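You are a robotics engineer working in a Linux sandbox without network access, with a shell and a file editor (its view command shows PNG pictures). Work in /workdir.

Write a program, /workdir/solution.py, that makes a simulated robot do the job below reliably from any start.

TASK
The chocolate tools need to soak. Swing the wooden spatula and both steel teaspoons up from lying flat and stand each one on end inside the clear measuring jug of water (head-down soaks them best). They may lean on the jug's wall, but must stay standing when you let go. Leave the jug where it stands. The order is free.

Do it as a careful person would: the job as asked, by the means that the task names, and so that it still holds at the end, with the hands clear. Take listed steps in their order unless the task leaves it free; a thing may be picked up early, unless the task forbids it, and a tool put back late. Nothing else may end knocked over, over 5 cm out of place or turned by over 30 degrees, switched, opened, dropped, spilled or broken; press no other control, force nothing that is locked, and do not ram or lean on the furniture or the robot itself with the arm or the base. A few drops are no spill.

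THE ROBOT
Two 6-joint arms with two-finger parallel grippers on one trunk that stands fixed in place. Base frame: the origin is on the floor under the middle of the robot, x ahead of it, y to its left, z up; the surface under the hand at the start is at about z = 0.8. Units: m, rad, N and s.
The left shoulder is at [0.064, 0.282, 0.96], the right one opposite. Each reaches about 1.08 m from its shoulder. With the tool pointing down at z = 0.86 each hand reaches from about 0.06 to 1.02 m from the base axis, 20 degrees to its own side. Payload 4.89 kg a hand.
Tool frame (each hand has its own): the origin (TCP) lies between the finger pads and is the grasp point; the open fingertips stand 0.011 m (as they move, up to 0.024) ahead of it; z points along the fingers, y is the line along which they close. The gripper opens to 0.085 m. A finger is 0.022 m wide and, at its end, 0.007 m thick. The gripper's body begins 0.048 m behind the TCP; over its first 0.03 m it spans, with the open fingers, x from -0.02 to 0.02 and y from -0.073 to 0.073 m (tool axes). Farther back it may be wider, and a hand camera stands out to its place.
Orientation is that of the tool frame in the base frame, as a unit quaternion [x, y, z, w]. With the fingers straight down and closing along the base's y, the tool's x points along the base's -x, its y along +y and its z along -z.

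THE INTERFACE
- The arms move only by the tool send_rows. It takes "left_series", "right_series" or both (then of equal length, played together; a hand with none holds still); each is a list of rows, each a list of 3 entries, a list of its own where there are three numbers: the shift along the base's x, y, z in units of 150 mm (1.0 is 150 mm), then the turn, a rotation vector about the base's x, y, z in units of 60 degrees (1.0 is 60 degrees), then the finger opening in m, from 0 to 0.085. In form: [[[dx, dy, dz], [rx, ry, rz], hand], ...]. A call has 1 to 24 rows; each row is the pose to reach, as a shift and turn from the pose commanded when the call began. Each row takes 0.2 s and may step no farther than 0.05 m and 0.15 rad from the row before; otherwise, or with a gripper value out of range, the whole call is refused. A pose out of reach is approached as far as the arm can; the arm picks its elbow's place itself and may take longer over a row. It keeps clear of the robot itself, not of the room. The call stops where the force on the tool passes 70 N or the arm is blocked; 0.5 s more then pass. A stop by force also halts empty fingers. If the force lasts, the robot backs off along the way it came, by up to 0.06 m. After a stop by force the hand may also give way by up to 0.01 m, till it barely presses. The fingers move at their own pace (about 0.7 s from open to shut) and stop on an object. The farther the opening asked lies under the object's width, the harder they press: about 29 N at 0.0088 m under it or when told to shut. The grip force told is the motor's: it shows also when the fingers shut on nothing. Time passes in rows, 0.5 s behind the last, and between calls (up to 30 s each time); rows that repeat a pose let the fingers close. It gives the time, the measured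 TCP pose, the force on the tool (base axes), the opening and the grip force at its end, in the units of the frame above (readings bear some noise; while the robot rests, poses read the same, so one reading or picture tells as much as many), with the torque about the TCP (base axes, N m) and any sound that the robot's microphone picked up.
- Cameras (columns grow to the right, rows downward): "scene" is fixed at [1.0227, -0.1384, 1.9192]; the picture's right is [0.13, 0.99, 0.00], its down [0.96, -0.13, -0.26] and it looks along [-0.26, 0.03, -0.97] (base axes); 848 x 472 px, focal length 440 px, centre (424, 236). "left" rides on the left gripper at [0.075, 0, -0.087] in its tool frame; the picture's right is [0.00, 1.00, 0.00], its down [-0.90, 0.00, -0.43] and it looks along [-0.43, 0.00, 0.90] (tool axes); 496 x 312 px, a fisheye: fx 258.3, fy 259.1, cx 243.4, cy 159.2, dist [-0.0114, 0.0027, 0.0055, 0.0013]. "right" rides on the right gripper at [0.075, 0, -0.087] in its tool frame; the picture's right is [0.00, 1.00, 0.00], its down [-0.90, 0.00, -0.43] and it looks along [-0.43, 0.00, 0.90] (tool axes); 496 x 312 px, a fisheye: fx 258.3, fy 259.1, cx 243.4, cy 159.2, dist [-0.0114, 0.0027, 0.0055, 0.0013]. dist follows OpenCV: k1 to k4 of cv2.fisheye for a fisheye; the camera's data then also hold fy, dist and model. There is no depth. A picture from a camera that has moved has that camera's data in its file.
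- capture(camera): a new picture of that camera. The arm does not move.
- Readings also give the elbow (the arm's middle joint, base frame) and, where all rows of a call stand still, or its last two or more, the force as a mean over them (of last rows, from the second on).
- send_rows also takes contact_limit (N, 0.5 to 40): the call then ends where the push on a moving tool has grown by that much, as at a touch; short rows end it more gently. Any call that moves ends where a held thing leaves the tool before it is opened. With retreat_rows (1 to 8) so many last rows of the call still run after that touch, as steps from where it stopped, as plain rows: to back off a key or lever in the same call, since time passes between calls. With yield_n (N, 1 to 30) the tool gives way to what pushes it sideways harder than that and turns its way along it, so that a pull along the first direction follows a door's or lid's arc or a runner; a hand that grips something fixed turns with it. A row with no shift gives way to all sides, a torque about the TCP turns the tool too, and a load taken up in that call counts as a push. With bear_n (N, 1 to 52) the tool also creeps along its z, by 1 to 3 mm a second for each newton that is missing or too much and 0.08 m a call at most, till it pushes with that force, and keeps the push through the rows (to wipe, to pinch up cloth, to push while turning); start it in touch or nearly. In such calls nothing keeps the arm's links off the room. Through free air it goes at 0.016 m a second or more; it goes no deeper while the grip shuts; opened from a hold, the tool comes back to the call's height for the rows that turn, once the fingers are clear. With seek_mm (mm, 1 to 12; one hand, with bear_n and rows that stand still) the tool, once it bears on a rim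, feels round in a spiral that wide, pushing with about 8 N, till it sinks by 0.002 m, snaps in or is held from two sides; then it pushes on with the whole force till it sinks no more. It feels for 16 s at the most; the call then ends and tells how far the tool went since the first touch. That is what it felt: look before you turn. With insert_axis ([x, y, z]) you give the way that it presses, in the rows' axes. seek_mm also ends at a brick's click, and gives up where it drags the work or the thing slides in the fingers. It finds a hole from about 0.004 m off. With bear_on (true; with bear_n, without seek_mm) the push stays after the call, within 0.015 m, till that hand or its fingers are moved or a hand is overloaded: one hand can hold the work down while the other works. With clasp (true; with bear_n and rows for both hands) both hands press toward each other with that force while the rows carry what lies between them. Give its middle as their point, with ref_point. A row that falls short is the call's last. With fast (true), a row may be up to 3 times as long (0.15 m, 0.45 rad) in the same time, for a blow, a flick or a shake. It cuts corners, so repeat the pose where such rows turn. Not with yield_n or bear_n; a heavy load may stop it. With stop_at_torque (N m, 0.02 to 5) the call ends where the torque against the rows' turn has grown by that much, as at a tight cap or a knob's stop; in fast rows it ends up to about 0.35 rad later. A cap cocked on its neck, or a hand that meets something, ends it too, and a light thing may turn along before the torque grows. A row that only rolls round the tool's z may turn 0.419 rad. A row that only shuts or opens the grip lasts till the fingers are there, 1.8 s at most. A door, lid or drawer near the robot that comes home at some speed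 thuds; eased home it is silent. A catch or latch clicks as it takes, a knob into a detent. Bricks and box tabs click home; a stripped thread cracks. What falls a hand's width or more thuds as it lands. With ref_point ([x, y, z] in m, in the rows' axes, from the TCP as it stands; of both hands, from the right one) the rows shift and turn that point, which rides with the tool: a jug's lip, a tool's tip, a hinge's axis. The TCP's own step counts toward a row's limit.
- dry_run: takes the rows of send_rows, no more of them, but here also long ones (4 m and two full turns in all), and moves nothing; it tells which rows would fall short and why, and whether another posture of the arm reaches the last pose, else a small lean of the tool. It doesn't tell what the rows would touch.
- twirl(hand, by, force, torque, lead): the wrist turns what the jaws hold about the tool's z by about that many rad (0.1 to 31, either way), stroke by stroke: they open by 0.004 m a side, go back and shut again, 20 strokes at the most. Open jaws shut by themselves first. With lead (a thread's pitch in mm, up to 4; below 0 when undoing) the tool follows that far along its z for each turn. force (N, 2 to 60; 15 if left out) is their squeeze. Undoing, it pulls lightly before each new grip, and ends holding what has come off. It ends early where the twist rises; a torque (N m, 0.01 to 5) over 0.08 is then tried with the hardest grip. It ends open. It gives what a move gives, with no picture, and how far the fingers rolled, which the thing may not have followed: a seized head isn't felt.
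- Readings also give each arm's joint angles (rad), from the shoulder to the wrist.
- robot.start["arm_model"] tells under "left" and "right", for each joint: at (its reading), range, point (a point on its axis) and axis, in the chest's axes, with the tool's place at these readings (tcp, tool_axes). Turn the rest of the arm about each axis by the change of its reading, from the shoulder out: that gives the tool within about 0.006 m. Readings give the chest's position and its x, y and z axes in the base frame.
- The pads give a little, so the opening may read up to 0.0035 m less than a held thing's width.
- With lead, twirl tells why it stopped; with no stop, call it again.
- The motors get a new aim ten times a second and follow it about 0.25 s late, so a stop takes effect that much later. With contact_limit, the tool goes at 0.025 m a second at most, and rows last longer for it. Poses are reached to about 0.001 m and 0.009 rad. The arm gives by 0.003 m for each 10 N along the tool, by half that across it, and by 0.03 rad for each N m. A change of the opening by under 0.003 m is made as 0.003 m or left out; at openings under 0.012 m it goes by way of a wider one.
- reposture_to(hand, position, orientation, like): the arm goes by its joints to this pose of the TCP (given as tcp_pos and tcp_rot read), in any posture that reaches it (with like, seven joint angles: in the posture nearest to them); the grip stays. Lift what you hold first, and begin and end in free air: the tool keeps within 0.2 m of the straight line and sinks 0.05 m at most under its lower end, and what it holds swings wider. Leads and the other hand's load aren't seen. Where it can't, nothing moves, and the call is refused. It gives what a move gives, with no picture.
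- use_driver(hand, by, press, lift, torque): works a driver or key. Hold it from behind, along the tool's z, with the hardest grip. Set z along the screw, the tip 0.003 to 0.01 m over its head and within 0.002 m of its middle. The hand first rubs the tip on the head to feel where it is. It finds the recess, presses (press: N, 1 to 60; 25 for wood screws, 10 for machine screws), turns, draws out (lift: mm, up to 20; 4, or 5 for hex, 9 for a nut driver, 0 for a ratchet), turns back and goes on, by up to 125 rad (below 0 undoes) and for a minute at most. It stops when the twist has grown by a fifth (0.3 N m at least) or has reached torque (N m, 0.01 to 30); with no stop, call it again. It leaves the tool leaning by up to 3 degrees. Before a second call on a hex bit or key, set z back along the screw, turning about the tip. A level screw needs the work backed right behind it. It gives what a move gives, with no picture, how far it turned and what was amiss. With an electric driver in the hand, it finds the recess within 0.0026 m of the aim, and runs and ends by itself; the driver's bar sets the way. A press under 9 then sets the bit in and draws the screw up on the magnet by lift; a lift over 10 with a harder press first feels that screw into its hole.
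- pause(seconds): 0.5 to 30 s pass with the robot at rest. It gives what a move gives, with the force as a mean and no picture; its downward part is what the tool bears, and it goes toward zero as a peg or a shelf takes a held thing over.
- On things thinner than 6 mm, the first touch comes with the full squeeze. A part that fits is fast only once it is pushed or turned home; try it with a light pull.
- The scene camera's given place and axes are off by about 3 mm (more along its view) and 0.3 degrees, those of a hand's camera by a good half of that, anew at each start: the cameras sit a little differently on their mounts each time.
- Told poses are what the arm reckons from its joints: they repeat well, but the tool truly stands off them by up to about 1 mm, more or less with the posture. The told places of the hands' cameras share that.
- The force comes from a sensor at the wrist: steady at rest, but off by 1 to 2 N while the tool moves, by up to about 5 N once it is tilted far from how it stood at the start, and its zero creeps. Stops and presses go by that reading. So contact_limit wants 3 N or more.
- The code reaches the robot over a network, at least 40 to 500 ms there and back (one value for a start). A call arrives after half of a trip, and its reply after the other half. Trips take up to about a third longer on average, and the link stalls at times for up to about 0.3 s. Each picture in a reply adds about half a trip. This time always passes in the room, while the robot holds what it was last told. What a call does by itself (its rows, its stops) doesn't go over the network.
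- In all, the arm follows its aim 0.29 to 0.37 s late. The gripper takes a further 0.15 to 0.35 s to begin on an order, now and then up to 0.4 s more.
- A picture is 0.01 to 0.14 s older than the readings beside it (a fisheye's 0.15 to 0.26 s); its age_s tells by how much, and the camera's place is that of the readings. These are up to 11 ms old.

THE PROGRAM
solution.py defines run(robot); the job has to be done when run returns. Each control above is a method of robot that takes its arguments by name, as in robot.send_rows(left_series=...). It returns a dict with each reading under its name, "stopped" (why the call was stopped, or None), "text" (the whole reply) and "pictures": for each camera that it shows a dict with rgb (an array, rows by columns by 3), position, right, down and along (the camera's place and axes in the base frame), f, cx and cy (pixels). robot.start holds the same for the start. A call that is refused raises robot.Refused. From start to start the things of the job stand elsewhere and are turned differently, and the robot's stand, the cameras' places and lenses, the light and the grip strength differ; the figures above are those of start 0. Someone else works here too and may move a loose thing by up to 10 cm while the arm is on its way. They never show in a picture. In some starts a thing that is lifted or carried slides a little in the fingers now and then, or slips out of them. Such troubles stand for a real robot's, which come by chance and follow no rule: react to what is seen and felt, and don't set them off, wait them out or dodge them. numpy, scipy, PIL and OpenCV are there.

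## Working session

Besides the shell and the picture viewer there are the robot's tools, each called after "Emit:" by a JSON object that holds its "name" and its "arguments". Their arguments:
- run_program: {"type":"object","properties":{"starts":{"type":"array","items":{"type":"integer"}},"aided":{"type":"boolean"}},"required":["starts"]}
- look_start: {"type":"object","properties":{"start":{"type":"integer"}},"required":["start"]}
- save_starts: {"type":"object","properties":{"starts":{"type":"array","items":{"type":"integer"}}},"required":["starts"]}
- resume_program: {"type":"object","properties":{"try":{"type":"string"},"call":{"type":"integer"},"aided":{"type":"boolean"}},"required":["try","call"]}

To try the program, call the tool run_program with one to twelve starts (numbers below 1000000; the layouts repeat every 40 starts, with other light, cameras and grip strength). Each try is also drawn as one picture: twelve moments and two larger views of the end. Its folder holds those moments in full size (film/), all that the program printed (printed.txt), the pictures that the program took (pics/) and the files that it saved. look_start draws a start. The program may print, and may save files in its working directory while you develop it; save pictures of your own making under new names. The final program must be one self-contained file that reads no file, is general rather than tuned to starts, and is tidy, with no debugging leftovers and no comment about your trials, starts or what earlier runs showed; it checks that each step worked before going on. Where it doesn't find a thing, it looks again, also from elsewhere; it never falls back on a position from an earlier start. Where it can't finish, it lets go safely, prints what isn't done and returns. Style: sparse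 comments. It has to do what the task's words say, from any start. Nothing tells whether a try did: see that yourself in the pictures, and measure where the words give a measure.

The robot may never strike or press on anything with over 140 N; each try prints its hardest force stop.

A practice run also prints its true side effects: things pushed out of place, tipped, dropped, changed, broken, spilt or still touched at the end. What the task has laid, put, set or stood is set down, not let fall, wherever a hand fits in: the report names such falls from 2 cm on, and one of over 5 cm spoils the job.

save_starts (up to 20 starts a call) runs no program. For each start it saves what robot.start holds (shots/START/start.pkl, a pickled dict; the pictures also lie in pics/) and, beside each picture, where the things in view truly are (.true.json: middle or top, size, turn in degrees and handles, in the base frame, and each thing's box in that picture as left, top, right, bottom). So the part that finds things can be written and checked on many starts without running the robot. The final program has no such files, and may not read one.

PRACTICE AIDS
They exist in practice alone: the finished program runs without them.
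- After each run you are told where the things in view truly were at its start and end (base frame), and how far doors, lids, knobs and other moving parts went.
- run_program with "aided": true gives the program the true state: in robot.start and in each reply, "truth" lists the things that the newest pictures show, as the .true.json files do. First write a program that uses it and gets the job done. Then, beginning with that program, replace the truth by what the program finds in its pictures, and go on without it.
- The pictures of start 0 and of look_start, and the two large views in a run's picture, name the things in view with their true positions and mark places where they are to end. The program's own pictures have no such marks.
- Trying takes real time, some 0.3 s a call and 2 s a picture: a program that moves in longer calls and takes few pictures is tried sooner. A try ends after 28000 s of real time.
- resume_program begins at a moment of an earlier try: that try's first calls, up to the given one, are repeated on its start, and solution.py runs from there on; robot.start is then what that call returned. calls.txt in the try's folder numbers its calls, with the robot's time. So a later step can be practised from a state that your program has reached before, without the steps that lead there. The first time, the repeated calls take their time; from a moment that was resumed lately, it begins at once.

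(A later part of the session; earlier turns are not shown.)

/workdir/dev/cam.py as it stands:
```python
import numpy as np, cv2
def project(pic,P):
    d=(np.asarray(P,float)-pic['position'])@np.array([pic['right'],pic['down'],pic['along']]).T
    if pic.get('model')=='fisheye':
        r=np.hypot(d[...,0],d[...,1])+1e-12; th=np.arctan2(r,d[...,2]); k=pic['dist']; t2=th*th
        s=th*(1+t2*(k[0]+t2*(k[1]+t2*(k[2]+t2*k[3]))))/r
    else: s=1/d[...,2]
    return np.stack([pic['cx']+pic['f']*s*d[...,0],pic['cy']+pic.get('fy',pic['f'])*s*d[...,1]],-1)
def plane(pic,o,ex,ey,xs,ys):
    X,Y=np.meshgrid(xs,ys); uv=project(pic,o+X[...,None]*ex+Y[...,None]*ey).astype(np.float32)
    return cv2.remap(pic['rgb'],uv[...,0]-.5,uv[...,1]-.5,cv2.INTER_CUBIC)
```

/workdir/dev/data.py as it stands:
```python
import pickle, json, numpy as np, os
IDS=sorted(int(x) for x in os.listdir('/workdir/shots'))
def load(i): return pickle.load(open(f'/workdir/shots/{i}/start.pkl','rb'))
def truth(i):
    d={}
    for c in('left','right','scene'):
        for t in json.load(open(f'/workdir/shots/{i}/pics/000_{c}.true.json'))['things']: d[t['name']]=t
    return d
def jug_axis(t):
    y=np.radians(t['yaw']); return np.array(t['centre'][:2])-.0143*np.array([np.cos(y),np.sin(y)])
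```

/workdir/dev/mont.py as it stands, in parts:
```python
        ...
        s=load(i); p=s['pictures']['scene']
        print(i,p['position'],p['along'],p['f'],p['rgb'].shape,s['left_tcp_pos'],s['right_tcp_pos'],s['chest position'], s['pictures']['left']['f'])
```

Emit:
{"name": "run_program", "arguments": {"starts": [4], "aided": true}}

```text
start 4: the program ran to its end; ended at 79 s after 32 calls; force stops 0; side effects: stirring spoon was dropped, not set down; picture: runs/007_start4/film.png
truly, at the start (base frame, m): stirring spoon middle [0.835, 0.155, 0.807], turned -39.0 degrees; measuring jug middle [0.689, -0.153, 0.872], turned -140.0 degrees; teaspoon middle [0.994, -0.214, 0.807], turned 32.0 degrees; wooden spatula middle [0.667, 0.146, 0.806], turned -75.0 degrees
truly, at the end (base frame, m): stirring spoon middle [0.799, 0.087, 0.807], turned -58.0 degrees; measuring jug middle [0.689, -0.153, 0.872], turned -140.0 degrees; teaspoon middle [0.994, -0.214, 0.807], turned 32.0 degrees; wooden spatula middle [0.667, 0.146, 0.806], turned -75.0 degrees; small glass bowl of sprinkles middle [0.913, 0.026, 0.815], turned -90.0 degrees; flat clear gift bag middle [0.892, -0.335, 0.801], its own corners [[0.808, -0.266, 0.802], [0.802, -0.395, 0.803], [0.981, -0.405, 0.801], [0.988, -0.275, 0.801]], 100% lying open; near right dipped cookie middle [0.965, -0.04, 0.804], turned -90.0 degrees; bent silver twist tie middle [0.727, -0.637, 0.801]; sheet of baking paper middle [0.971, -0.006, 0.8], its own corners [[0.827, 0.071, 0.8], [0.829, -0.088, 0.8], [1.114, -0.084, 0.8], [1.112, 0.075, 0.8]], 100% lying open; sprinkled dipped cookie middle [0.969, 0.02, 0.804], turned -90.0 degrees; far right dipped cookie middle [1.03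, -0.049, 0.804], turned -90.0 degrees; flat clear gift bag middle [0.897, -0.485, 0.801], its own corners [[0.806, -0.427, 0.802], [0.815, -0.556, 0.802], [0.994, -0.544, 0.801], [0.985, -0.414, 0.801]], 100% lying open
t 33.5 [0.6999, -0.1999, 1.1204] [ 0.7  -0.2   1.12] [1.2, -1.4, -0.1] 0.0852 0.1 None
[ 0.14  0.51  0.    1.41  2.6   0.7  -0.76]
right 37.5 [0.7605, 0.0001, 1.1399] [ 0.76 -0.    1.14] [1.8, -2.1, 0.1] 0.0852 0.1 None
[{'name': 'stirring spoon', 'centre': [0.784, 0.087, 1.067], 'size': [0.14, 0.029, 0.014], 'yaw': -20.0, 'tilt': 1, 'foot_top_z': [1.06, 1.075], 'handles': [[0.766, 0.094, 1.067]]}]
[-0.1   0.23  0.    1.57  2.    0.9  -1.25]
right 41.9 [0.6992, -0.2006, 1.1201] [ 0.7  -0.2   1.12] [1.6, -0.6, -0.7] 0.0852 0.1 None
[-0.44 -0.03  0.    1.58  1.55  1.57 -0.44]
right 45.5 [0.6122, -0.4267, 1.1328] [ 0.55 -0.5   1.15] [0.6, 0.4, 0.1] 0.0852 0.0 stopped in row 14 (left hand): the held thing left the tool; the commanded pose is now the measured one
[ 0.54  0.64  0.    1.07  2.31  1.48 -0.13]
left 54.1 [0.7168, -0.1581, 1.1067] [ 0.7167 -0.1583  1.1066] [1.5, -0.5, -1.0] 0.0 27.3 None
[{'name': 'stirring spoon', 'centre': [0.799, 0.087, 0.807], 'size': [0.14, 0.029, 0.014], 'yaw': -58.0, 'tilt': 0, 'foot_top_z': [0.8, 0.814], 'handles': [[0.788, 0.103, 0.807]]}]
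[{'name': 'stirring spoon', 'centre': [0.799, 0.087, 0.807], 'size': [0.14, 0.029, 0.014], 'yaw': -58.0, 'tilt': 0, 'foot_top_z': [0.8, 0.814], 'handles': [[0.788, 0.103, 0.807]]}]
left 57.2 [0.7165, -0.158, 0.9567] [ 0.7167 -0.1583  0.9566] [1.6, -0.4, -0.7] 0.0 27.0 None
left 59.2 [0.7166, -0.1579, 0.9314] [ 0.7167 -0.1583  0.9316] [1.3, 0.2, -0.3] 0.0 27.2 None
[{'name': 'stirring spoon', 'centre': [0.799, 0.087, 0.807], 'size': [0.14, 0.029, 0.014], 'yaw': -58.0, 'tilt': 0, 'foot_top_z': [0.8, 0.814], 'handles': [[0.788, 0.103, 0.807]]}]
left 61.2 [0.7165, -0.1579, 0.9313] [ 0.7166 -0.1579  0.9314] [1.5, 0.3, -0.2] 0.02 0.1 None
[{'name': 'stirring spoon', 'centre': [0.799, 0.087, 0.807], 'size': [0.14, 0.029, 0.014], 'yaw': -58.0, 'tilt': 0, 'foot_top_z': [0.8, 0.814], 'handles': [[0.788, 0.103, 0.807]]}]
left 63.5 [0.6788, -0.126, 1.031] [ 0.6782 -0.1258  1.0313] [1.4, -1.0, -2.6] 0.02 0.0 None
[ 0.53  0.71  0.    0.85  1.96  1.51 -0.15]
left 67.4 [0.7189, -0.1442, 1.1006] [ 0.72  -0.144  1.1  ] [0.7, 0.4, -1.4] 0.0852 0.1 None
[{'name': 'stirring spoon', 'centre': [0.799, 0.087, 0.807], 'size': [0.14, 0.029, 0.014], 'yaw': -58.0, 'tilt': 0, 'foot_top_z': [0.8, 0.814], 'handles': [[0.788, 0.103, 0.807]]}]
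[{'name': 'stirring spoon', 'centre': [0.799, 0.087, 0.807], 'size': [0.14, 0.029, 0.014], 'yaw': -58.0, 'tilt': 0, 'foot_top_z': [0.8, 0.814], 'handles': [[0.788, 0.103, 0.807]]}]
```

```bash
cd /workdir/runs/007_start4; head -20 printed.txt | cut -c1-190; cd /workdir/dev; python3 - <<'E'
import pickle,numpy as np,cv2
from PIL import Image
from cam import *
from scipy.spatial.transform import Rotation as Rot
pic,r=pickle.load(open(f'../runs/007_start4/d.pkl','rb'))
p=np.array(r['left_tcp_pos']);R=Rot.from_quat(r['left_tcp_rot']).as_matrix()
u=R@np.array([.7071,0,.7071]); n=R@np.array([.7071,0,-.7071]); o=p+R@np.array([-.011,0,.024])
print((pic['position']-p)@R)
xs=np.arange(-.04,.14,.00015); zs=np.arange(-.04,.02,.00015)
im=plane(pic,o,u,-n,xs,zs); im=np.clip(im*1.5,0,255).astype(np.uint8)
for x in np.arange(-.04,.139,.01):
    c=int((x+.04)/.00015); im[::6,c]=(255,0,0); cv2.putText(im,f'{x*1000-50:.0f}',(c,12),0,.4,(255,255,0))
for z in np.arange(-.04,.019,.005):
    c=int((z+.04)/.00015); im[c,::6]=(255,0,0); cv2.putText(im,f'{-z*1000:.0f}',(0,c),0,.4,(255,255,0))
a=[cv2.resize(pickle.load(open(f'../runs/007_start4/{k}.pkl','rb'))[0]['rgb'],(im.shape[1]//2,377)) for k in 'ac']
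pic=pickle.load(open('../runs/002_start0/spat.pkl','rb'))
y=np.radians(-144); u=np.array([np.cos(y),np.sin(y),0]); v=np.array([-u[1],u[0],0])
sp=plane(pic,np.array([.738,.145,.806]),u,v,np.arange(-.18,.18,.0003),np.arange(-.04,.04,.0003))[:,:1200]
sp=np.clip((sp.astype(float)-[150,115,70])*2.5+128,0,255).astype(np.uint8)
for x in np.arange(-.18,.179,.02):
    c=int((x+.18)/.0003); sp[::6,c]=(255,0,0); cv2.putText(sp,f'{x*1000:.0f}',(c,12),0,.4,(255,255,0))
for z in np.arange(-.04,.039,.01):
    c=int((z+.04)/.0003); sp[c,::6]=(255,0,0); cv2.putText(sp,f'{z*1000:.0f}',(0,c),0,.4,(255,255,0))
Image.fromarray(np.vstack([im[:,:1200],np.hstack(a)[:,:1200],sp])).save('z.png')
E
```

```text
[-0.44 -0.03  0.    1.58  1.55  1.57 -0.44]
right 4.2 [0.5497, -0.4998, 1.1494] [ 0.55 -0.5   1.15] [0.2, -0.2, 0.9] 0.0852 0.0 None
[-0.02  0.56  0.    1.76  2.97  1.1   2.6 ]
left 13.8 [0.7891, 0.1925, 0.9454] [0.789  0.1923 0.9447] [0.7, -0.1, -0.8] 0.0852 0.1 None
[{'name': 'stirring spoon', 'centre': [0.835, 0.155, 0.807], 'size': [0.14, 0.029, 0.014], 'yaw': -39.0, 'tilt': 0, 'foot_top_z': [0.8, 0.814], 'handles': [[0.82, 0.167, 0.807]]}]
left 16.5 [0.7892, 0.1923, 0.8644] [0.789  0.1923 0.8647] [1.2, -0.5, -0.5] 0.0304 0.0 None
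left 17.6 [0.7892, 0.1925, 0.8399] [0.789  0.1923 0.8397] [1.4, -0.9, -0.4] 0.0304 0.0 None
left 19.5 [0.789, 0.1925, 0.8242] [0.789  0.1923 0.8197] [1.4, -0.6, -0.2] 0.0304 0.0 stopped in row 1 (left hand): the force on the tool changed by as much as was asked; the commanded pose 
left 20.7 [0.789, 0.1925, 0.8243] [0.789  0.1925 0.8247] [1.4, -0.6, -0.7] 0.0304 0.0 None
left 22.4 [0.789, 0.1923, 0.8252] [0.789  0.1925 0.8247] [1.3, -0.2, -0.8] 0.0092 37.2 None
[{'name': 'stirring spoon', 'centre': [0.835, 0.155, 0.807], 'size': [0.14, 0.029, 0.014], 'yaw': -40.0, 'tilt': 0, 'foot_top_z': [0.8, 0.815], 'handles': [[0.82, 0.167, 0.807]]}]
left 24.6 [0.7888, 0.1922, 0.905] [0.789  0.1925 0.9047] [1.3, -0.4, -1.1] 0.0092 36.6 None
[{'name': 'stirring spoon', 'centre': [0.835, 0.155, 0.887], 'size': [0.14, 0.029, 0.014], 'yaw': -40.0, 'tilt': 0, 'foot_top_z': [0.88, 0.894], 'handles': [[0.82, 0.167, 0.887]]}]
[0.26 0.29 0.   1.72 2.79 1.54 3.11]
left 29.0 [0.7275, 0.1065, 1.0858] [0.72 0.1  1.1 ] [1.5, -0.8, -2.5] 0.0092 36.5 None
[-0.1   0.23  0.    1.57  2.    0.9  -1.25]
right 33.5 [0.6999, -0.1999, 1.1204] [ 0.7  -0.2   1.12] [1.2, -1.4, -0.1] 0.0852 0.1 None
[ 0.14  0.51  0.    1.41  2.6   0.7  -0.76]
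right 37.5 [0.7605, 0.0001, 1.1399] [ 0.76 -0.    1.14] [1.8, -2.1, 0.1] 0.0852 0.1 None
[{'name': 'stirring spoon', 'centre': [0.784, 0.087, 1.067], 'size': [0.14, 0.029, 0.014], 'yaw': -20.0, 'tilt': 1, 'foot_top_z': [1.06, 1.075], 'handles': [[0.766, 0.094, 1.067]]}]
[0.07158475 0.20239797 0.02289139]
```

View /workdir/dev/z.png

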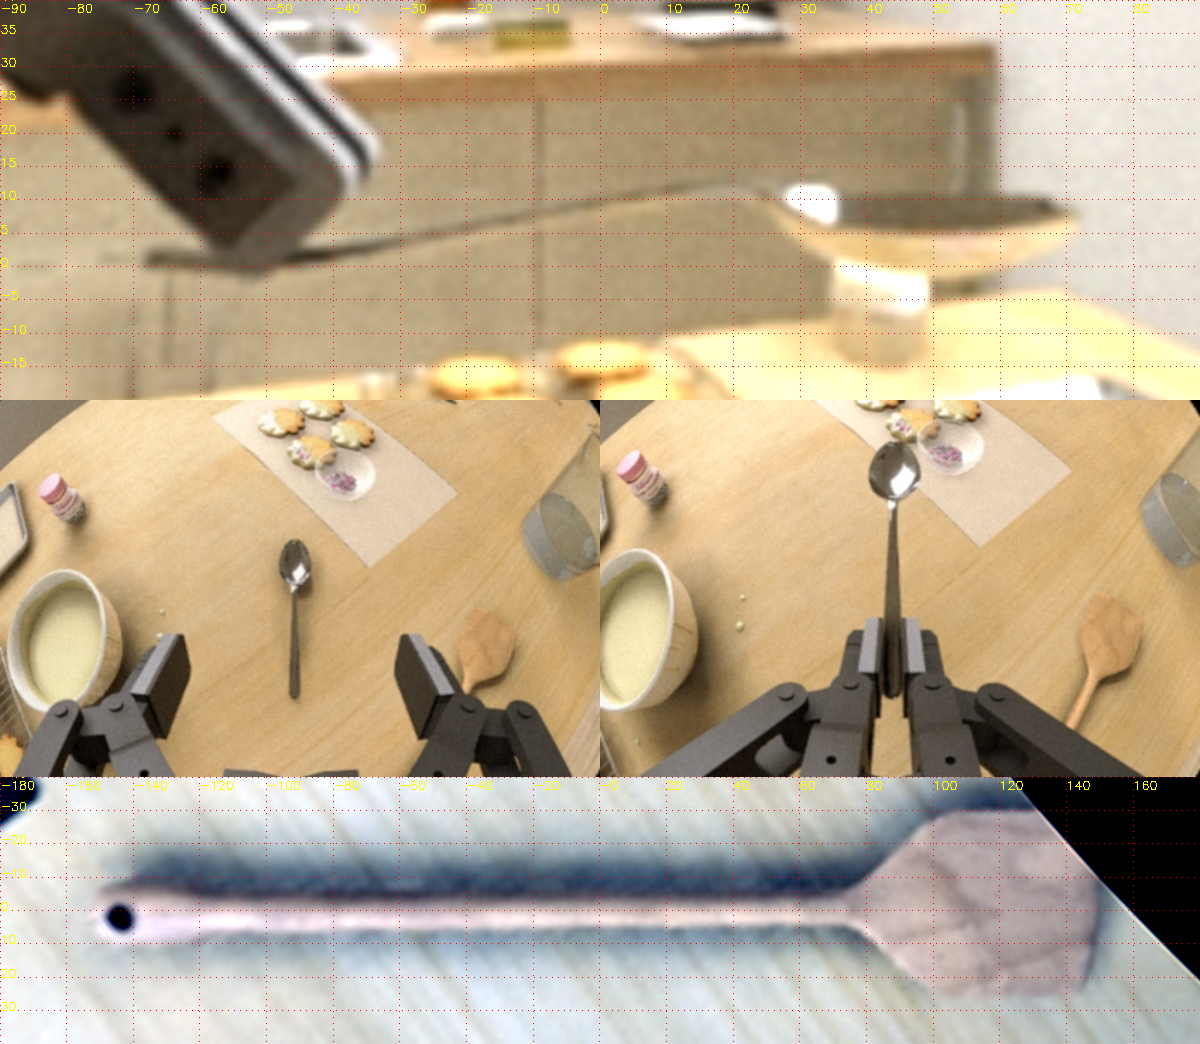

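```bash
mkdir -p /workdir/dev/src; cd /workdir/dev; cat > src/a_head.py <<'E'
"""Stand the wooden spatula and both teaspoons head-down in the measuring jug.

Each tool is pinched by its handle with the hand leaning toward the head, swung upright and
lowered until it touches the jug's floor. A tool that cannot be pinched that way where it
lies is first laid on a bare spot nearer the robot.
"""
from dataclasses import dataclass
from itertools import product

import cv2
import numpy as np
from scipy import ndimage
from scipy.spatial.transform import Rotation

UP = np.array([0.0, 0.0, 1.0])
TABLE = 0.8

JUG_FLOOR, JUG_WATER, JUG_RIM = TABLE + 0.007, TABLE + 0.05, TABLE + 0.145
BASE_RADIUS, WATER_RADIUS, RIM_RADIUS = 0.047, 0.049, 0.0595


def heading(angle):
    angle = np.asarray(angle, float)
    return np.stack([np.cos(angle), np.sin(angle), np.zeros_like(angle)], -1)


def wrap(angle):
    return (angle + np.pi) % (2 * np.pi) - np.pi


def grid(*axes):
    return np.array(list(product(*axes)), float)


def span(half, step):
    return np.arange(-round(half / step), round(half / step) + 1) * step


def level_axes(yaw):
    along = heading(yaw)
    return np.stack([along, np.cross(UP, along), np.broadcast_to(UP, along.shape)], -1)


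def carried(position, axes, points):
    """Points of a moving frame, for any number of its poses."""
    return np.asarray(position)[..., None, :] + points @ np.swapaxes(axes, -1, -2)


class Shape:
    """A flat-lying tool: half width and height along its axis, with the head toward +x."""

    def __init__(self, name, colour, profile, parts):
        self.name, self.colour, self.parts = name, colour, parts
        self.stations, self.widths, self.heights = np.array(profile).T / 1000
        self.end = self.stations[-1]
        self.tip = np.array([self.end, 0, self.heights[-1]])
        along = np.linspace(-self.end, self.end, round(2 * self.end / 0.01) + 1)
        self.points = np.array([[u, side * self.width(u), self.height(u)] for u in along for side in (-1, 1)])

    def width(self, u):
        return np.interp(u, self.stations, self.widths)

    def height(self, u):
        return np.interp(u, self.stations, self.heights)

    def template(self, blur):
        """For each part: sample points on and around it, and how far each is covered."""
        out = []
        for start, stop, step in self.parts:
            points = np.array([[u, v, self.height(u)] for u in np.arange(start, stop, step)
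                               for v in np.linspace(-1, 1, 15) * (self.width(np.clip(u, start + 0.02, stop - 0.02))
                                                                  + 0.008)])
            u, v = points[:, 0], np.abs(points[:, 1])
            inside = np.minimum(self.width(u) - v, self.end - np.abs(u))
            out.append((points, np.clip(0.5 + inside / blur, 0, 1)))
        return out


SPOON = Shape("teaspoon", "steel",
              [(-70, 2, 2), (-66, 4.5, 2), (-55, 4.6, 1), (-45, 4.4, 2), (-30, 3.7, 4.5), (-10, 2.7, 9),
               (10, 2, 12), (22, 2.3, 13), (27, 8, 12), (35, 13, 11), (45, 14.5, 11), (57, 12.5, 11),
               (66, 7, 11), (70, 1, 11)],
              [(-0.082, -0.035, 0.002), (-0.035, 0.015, 0.004), (0.015, 0.08, 0.002)])
SPATULA = Shape("spatula", "red",
                [(-148.5, 2, 7), (-143, 6.5, 7), (-135, 7.5, 7), (-125, 6.5, 7), (-115, 5, 6), (70, 5, 6),
                 (78, 7, 6), (100, 26, 6), (110, 28, 6), (143, 26, 6), (148.5, 15, 6)],
                [(-0.162, -0.09, 0.003), (-0.09, -0.015, 0.006), (-0.015, 0.06, 0.006), (0.06, 0.162, 0.003)])


@dataclass
class Lying:
    shape: Shape
    position: np.ndarray
    yaw: float
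    score: float = 1.0


@dataclass
class Jug:
    position: np.ndarray
    yaw: float
    score: float = 1.0

E
cat > src/b_see.py <<'E'

# ---------------------------------------------------------------- seeing

def project(picture, points):
    """Pixel coordinates of base-frame points."""
    d = (points - picture["position"]) @ np.array([picture["right"], picture["down"], picture["along"]]).T
    if picture.get("model") == "fisheye":
        off = np.hypot(d[..., 0], d[..., 1]) + 1e-9
        angle = np.arctan2(off, d[..., 2])
        scale = angle * np.polyval([*picture["dist"][::-1], 1], angle ** 2) / off
    else:
        scale = 1 / np.maximum(d[..., 2], 1e-3)
    return np.stack([picture["cx"] - 0.5 + picture["f"] * scale * d[..., 0],
                     picture["cy"] - 0.5 + picture.get("fy", picture["f"]) * scale * d[..., 1]], -1)


def pixels(image, uv, outside=0):
    uv = uv.astype(np.float32)
    return cv2.remap(image, uv[..., 0], uv[..., 1], cv2.INTER_LINEAR, borderValue=outside)


def correlation(values, model):
    """Row-wise correlation with a model over the values that are not NaN, shrunk where few are."""
    seen = np.isfinite(values)
    count = np.maximum(seen.sum(-1, keepdims=True), 1)
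    a = np.where(seen, values - np.nansum(values, -1, keepdims=True) / count, 0)
    b = seen * (model - (seen * model).sum(-1, keepdims=True) / count)
    spread = np.sqrt(((a * a).sum(-1) + 0.003 * count[..., 0]) * ((b * b).sum(-1) + 1e-6))
    return (a * b).sum(-1) / spread * np.minimum(1, 1.3 * seen.mean(-1))


def climb(score, start, steps, rounds):
    """Pattern search with shrinking steps."""
    best, steps = np.array(start, float), np.array(steps, float)
    pattern = grid(*[(-1, -0.5, 0, 0.5, 1)] * len(best))
    for _ in range(rounds):
        trials = best + pattern * steps
        values = score(trials)
        best, steps = trials[values.argmax()], steps * 0.6
    return best, values.max()


class TopView:
    """A picture laid flat on the table, with maps of how each place differs from bare wood."""

    def __init__(self, picture, low, high, cell, hidden=None):
        self.camera, self.low, self.cell = np.array(picture["position"]), np.array(low[:2], float), cell
        x, y = np.meshgrid(np.arange(low[0], high[0], cell), np.arange(low[1], high[1], cell), indexing="ij")
        self.places = np.stack([x, y, np.full_like(x, TABLE)], -1)
        uv = project(picture, self.places)
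        shown = np.ones(picture["rgb"].shape[:2], np.float32) if hidden is None else np.float32(~hidden)
        self.seen = pixels(shown, uv) > 0.99
        self.blur = max(0.002, 1.7 * np.linalg.norm(self.places[len(x) // 2, x.shape[1] // 2] - self.camera)
                        / picture["f"])
        rgb = pixels(picture["rgb"], uv)
        if self.seen.any():
            rgb[~self.seen] = np.median(rgb[self.seen], 0)
        self.rgb = rgb
        near = self.background(0.11)
        colour = rgb.astype(np.float32) + 8
        self.light, self.yellow, self.red = (a - b for a, b in zip(self.channels(colour), self.channels(near)))
        wood = np.maximum(self.channels(near)[1], 0.12)
        steel = np.clip(np.maximum(-self.yellow / wood, -self.light * 1.1 - 0.15), 0, 0.9)
        self.maps = {"steel": steel, "red": np.clip(self.red * 12, -0.6, 1.2),
                     "grey": -self.channels(colour)[1], "light": self.channels(colour)[0]}
        for values in self.maps.values():
            values[~self.seen] = np.nan

    @staticmethod
    def channels(colour):
        r, g, b = np.moveaxis(np.log(colour), -1, 0)
        return (r + g + b) / 3, (r + g) / 2 - b, r - g - 0.25 * (g - b)

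    def background(self, size):
        step = max(1, round(size / self.cell / 30))
        small = cv2.medianBlur(np.ascontiguousarray(self.rgb[::step, ::step]), round(size / self.cell / step) | 1)
        return cv2.resize(small, self.rgb.shape[1::-1]).astype(np.float32) + 8

    def smooth(self, values, size):
        return cv2.GaussianBlur(np.nan_to_num(values), (0, 0), size / self.cell)

    def at(self, values, points):
        """Map values where the camera sees these points, which may stand above the table."""
        ray = points - self.camera
        ground = self.camera[:2] + ray[..., :2] * (TABLE - self.camera[2]) / np.minimum(ray[..., 2:], -1e-3)
        cells = ((ground - self.low) / self.cell)[..., ::-1]
        return pixels(values, cells.reshape(-1, cells.shape[-2], 2), np.nan).reshape(cells.shape[:-1])

    def peaks(self, values, count, apart):
        top = (values == ndimage.maximum_filter(values, round(apart / self.cell))) & self.seen & (values > 0)
        return self.places[top][np.argsort(-values[top])[:count]]

    def tool_score(self, shape, blur):
        values = self.maps[shape.colour]
        if blur > self.blur:
            values = np.where(self.seen, self.smooth(values, blur / 4), np.nan).astype(np.float32)
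        template = shape.template(blur)

        def score(poses):
            position = np.column_stack([poses[:, :2], np.full(len(poses), TABLE)])
            parts = np.array([correlation(self.at(values, carried(position, level_axes(poses[:, 2]), points)), cover)
                              for points, cover in template])
            return 0.7 * parts.mean(0) + 0.3 * parts.min(0)
        return score

    def find_tools(self, shape, count):
        """Tools of one shape, the best match first: each head-sized blob is tried with a handle all round."""
        values = self.maps[shape.colour]
        head = shape.stations[shape.widths.argmax()] + 0.3 * shape.widths.max() * (shape is SPATULA)
        size = shape.widths.max()
        blobs = self.smooth(values, 0.6 * size) - self.smooth(values, 1.6 * size)
        rough, fine = self.tool_score(shape, 0.008), self.tool_score(shape, self.blur)
        yaws = np.arange(0, 2 * np.pi, 0.004 / shape.end)
        guesses = []
        for blob in self.peaks(blobs, count, 2 * size):
            blob = blob + (self.camera - blob) * shape.height(head) / (self.camera[2] - TABLE)
            poses = np.column_stack([blob[:2] - head * heading(yaws)[:, :2], yaws])
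            scores = rough(poses)
            guesses.append((scores.max(), poses[scores.argmax()]))
        found = []
        for _, pose in sorted(guesses, key=lambda guess: -guess[0])[:6]:
            pose, _ = climb(rough, pose, (0.006, 0.006, 0.004 / shape.end), 3)
            pose, score = climb(fine, pose, (0.003, 0.003, 0.002 / shape.end), 4)
            tool = Lying(shape, np.array([*pose[:2], TABLE]), wrap(pose[2]), score)
            found.append(tool)
        found.sort(key=lambda tool: -tool.score)
        return [tool for i, tool in enumerate(found)
                if all(np.linalg.norm(tool.position - other.position) > 0.02 for other in found[:i])]

    def jug_score(self, width):
        """How clearly the water's edge and the rim stand out around each trial place."""
        grey = np.where(self.seen, self.smooth(self.maps["grey"], width / 2), np.nan).astype(np.float32)
        light = np.where(self.seen, self.smooth(self.maps["light"], width / 2), np.nan).astype(np.float32)
        ring = heading(np.linspace(0, 2 * np.pi, 72, endpoint=False))

        def edge(places, radius, level, full):
            centre = np.column_stack([places, np.full(len(places), level)])[:, None]
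            inner, outer = centre + ring * (radius - width), centre + ring * (radius + width)
            step = self.at(grey, inner) - self.at(grey, outer) + 0.5 * (self.at(light, outer) - self.at(light, inner))
            return np.nan_to_num(np.tanh(step / full)).mean(1)

        return lambda places: (0.6 * edge(places, WATER_RADIUS, JUG_WATER, 0.1)
                               + 0.4 * edge(places, RIM_RADIUS, JUG_RIM, 0.05))

    def jug_yaw(self, position):
        """The side on which the handle shows as a pale bar."""
        yaws = np.radians(np.arange(0, 360, 4))
        bar = np.array([[r, 0, 0.132] for r in np.arange(0.066, 0.096, 0.002)])
        grey = np.where(self.seen, self.smooth(self.maps["grey"], 0.002), np.nan).astype(np.float32)
        left, middle, right = (np.mean([self.at(grey, carried(position, level_axes(yaws), bar + [0, v + dv, 0]))
                                        for dv in (-0.003, 0, 0.003)], 0) for v in (0.017, 0, -0.017))
        contrast = np.nan_to_num(np.tanh((2 * middle - left - right - 0.7 * np.abs(left - right)) / 0.15)).mean(1)
        return yaws[contrast.argmax()]

    def find_jug(self, count):
        grey = np.where(self.seen, -self.yellow - 0.5 * self.light, 0).astype(np.float32)
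        wide = self.background(0.25)
        light, yellow, _ = (a - b for a, b in zip(self.channels(self.rgb.astype(np.float32) + 8), self.channels(wide)))
        grey = np.clip(-yellow - 0.5 * light, -0.1, 0.5)
        blobs = self.smooth(grey, 0.025) - self.smooth(grey, 0.06)
        rough, fine = self.jug_score(0.005), self.jug_score(max(0.0015, self.blur / 2))
        found = []
        for blob in self.peaks(blobs, count, 0.08):
            blob = blob + (self.camera - blob) * (JUG_WATER - TABLE) / (self.camera[2] - TABLE)
            trials = blob[:2] + grid(span(0.032, 0.004), span(0.032, 0.004))
            place, score = climb(fine, trials[rough(trials).argmax()], (0.004, 0.004), 4)
            found.append(Jug(np.array([*place, TABLE]), 0.0, score))
        found.sort(key=lambda jug: -jug.score)
        for jug in found[:1]:
            jug.yaw = self.jug_yaw(jug.position)
        return found

E
cat > evalsee.py <<'E'
import sys,time
from data import *
exec(open('src/a_head.py').read()+open('src/b_see.py').read())
what=sys.argv[1]; rows=[]
for i in IDS:
    pic=load(i)['pictures']['scene']; T=truth(i); t0=time.time()
    v=TopView(pic,(.36,-.7),(1.3,.75),.002); t1=time.time()
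    if what=='jug':
        f=v.find_jug(8); t=T['measuring jug']
        e=[np.linalg.norm(j.position[:2]-jug_axis(t)) for j in f]
        good=[j.score for j,x in zip(f,e) if x<.02]; bad=[(j.score,j.position) for j,x in zip(f,e) if x>.03]
        rows.append((i,max(good or [0]),bad[0][0],min(e)*1000,abs(np.degrees(wrap(f[0].yaw-np.radians(t['yaw'])))),*bad[0][1][:2]))
    else:
        sh=SPOON if what=='spoon' else SPATULA
        f=v.find_tools(sh,60 if sh is SPOON else 40); ts=[t for t in T.values() if what in t['name']]
        used=set()
        for t in ts:
            e=[np.linalg.norm(j.position[:2]-t['centre'][:2]) for j in f]; k=int(np.argmin(e)); used.add(k)
            bad=[j for j in f if min(np.linalg.norm(j.position[:2]-x['centre'][:2]) for x in ts)>.02]
            rows.append((i,f[k].score*(e[k]<.02),bad[0].score,e[k]*1000,abs(np.degrees(wrap(f[k].yaw-np.radians(t['yaw'])))),*bad[0].position[:2]))
np.set_printoptions(precision=2,suppress=True,linewidth=150)
r=np.array(rows); print('time',t1-t0,time.time()-t1,'n',len(r)); print('id good bad err yawerr badxy')
print(np.percentile(r[:,1:5],[0,5,50,95,100],axis=0))
print(r[np.argsort(r[:,1])[:5]]); print(r[np.argsort(-r[:,2])[:4]]); print(r[np.argsort(-r[:,4])[:4]])
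E
python3 evalsee.py spoon & python3 evalsee.py spatula > o1; wait; cat o1; python3 evalsee.py jug
```

```text
time 0.1047811508178711 1.2037074565887451 n 160
id good bad err yawerr badxy
[[ 0.67  0.55  0.63  0.  ]
 [ 0.8   0.58  1.47  0.04]
 [ 0.9   0.64  5.07  0.38]
 [ 0.95  0.7  10.71  1.25]
 [ 0.96  0.72 12.06  1.68]]
[[ 3.    0.67  0.64 10.76  1.1   1.16  0.5 ]
 [88.    0.71  0.67  3.11  0.13  1.07  0.68]
 [48.    0.74  0.6   2.62  0.17  0.52  0.04]
 [89.    0.77  0.71  5.64  1.68  0.49  0.17]
 [17.    0.77  0.62  5.02  0.37  1.01 -0.07]]
[[15.    0.85  0.72  6.7   0.05  0.97  0.72]
 [15.    0.89  0.72  4.86  0.    0.97  0.72]
 [53.    0.87  0.72  7.93  0.41  1.02  0.68]
 [53.    0.92  0.72  6.4   0.37  1.02  0.68]]
[[89.    0.77  0.71  5.64  1.68  0.49  0.17]
 [ 7.    0.9   0.59 11.49  1.59  0.94 -0.07]
 [91.    0.8   0.61  2.73  1.38  0.67  0.13]
 [85.    0.87  0.67  4.8   1.36  1.21  0.45]]
time 0.07857227325439453 2.0704689025878906 n 80
id good bad err yawerr badxy
[[  0.     0.38   1.05   0.01]
 [  0.45   0.42   1.6    0.07]
 [  0.79   0.51   6.69   0.45]
 [  0.85   0.61  16.01   2.83]
 [  0.88   0.65 350.99 179.66]]
[[  5.     0.     0.46 350.99 179.66   0.43  -0.37]
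 [ 83.     0.     0.49  27.62   1.36   0.64   0.4 ]
 [ 46.     0.42   0.54   2.86 178.84   0.53  -0.36]
 [125.     0.44   0.53  17.08   1.04   0.63   0.59]
 [ 99.     0.45   0.58  18.05   2.79   0.57   0.57]]
[[17.    0.84  0.65  8.07  0.4   0.78  0.3 ]
 [97.    0.72  0.64  4.17  0.27  0.77  0.3 ]
 [86.    0.61  0.62  5.46  0.41  0.53  0.54]
 [92.    0.83  0.61  1.49  0.35  1.1   0.47]]
[[  5.     0.     0.46 350.99 179.66   0.43  -0.37]
 [ 46.     0.42   0.54   2.86 178.84   0.53  -0.36]
 [ 80.     0.48   0.52   7.74 178.37   0.75   0.17]
 [ 96.     0.6    0.49   8.55   3.48   0.57  -0.06]]
time 0.07345390319824219 0.23038625717163086 n 80
id good bad err yawerr badxy
[[  0.     0.2    0.23   0.  ]
 [  0.5    0.23   0.94   0.  ]
 [  0.63   0.31   5.07   2.  ]
 [  0.71   0.38  11.55  49.3 ]
 [  0.75   0.41 349.45 139.  ]]
[[122.     0.     0.23 161.3  133.     0.52   0.12]
 [ 96.     0.     0.39 238.75 131.     0.97   0.25]
 [ 82.     0.     0.21 349.45  55.     1.13  -0.46]
 [125.     0.46   0.31   3.75  26.     0.97   0.03]
 [ 14.     0.5    0.23   8.64   1.     0.37  -0.43]]
[[123.     0.68   0.41  10.75   2.     1.12  -0.36]
 [ 96.     0.     0.39 238.75 131.     0.97   0.25]
 [  3.     0.63   0.38  10.95   2.     1.12  -0.35]
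 [ 17.     0.55   0.38  10.5    0.     0.49   0.11]]
[[126.     0.53   0.36   1.82 139.     1.1   -0.42]
 [122.     0.     0.23 161.3  133.     0.52   0.12]
 [ 96.     0.     0.39 238.75 131.     0.97   0.25]
 [ 82.     0.     0.21 349.45  55.     1.13  -0.46]]
```

```bash
cd /workdir/dev; cat > featview.py <<'E'
import sys
from data import *
from PIL import Image
exec(open('src/a_head.py').read()+open('src/b_see.py').read())
name,key=sys.argv[1:3]; tiles=[]
for i in map(int,sys.argv[3:]):
    pic=load(i)['pictures']['scene']; t=[x for x in truth(i).values() if name in x['name']][0]; c=np.array(t['centre'])
    v=TopView(pic,(.36,-.7),(1.3,.75),.002); a,b=((c[:2]-v.low)/.002).astype(int); sl=np.s_[max(0,a-90):max(0,a-90)+180,b-90:b+90]
    m=np.nan_to_num(eval(key,dict(v.maps,v=v,np=np)))[sl]
    g=np.clip(m*160+70,0,255).astype(np.uint8)
    tiles.append(cv2.resize(np.vstack([v.rgb[sl],np.dstack([g]*3)]),None,fx=1.2,fy=1.2))
Image.fromarray(np.hstack(tiles)).save('z.png')
E
python3 featview.py spatula red 5 83 46 125 99 80 96 86; mv z.png z2.png; python3 featview.py jug "-v.yellow*3" 122 96 82 125 126 14 3 0; python3 -c "
from PIL import Image; import numpy as np
Image.fromarray(np.vstack([np.array(Image.open(f)) for f in ('z2.png','z.png')])).save('z.png')"
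```

```text
(no output)
```

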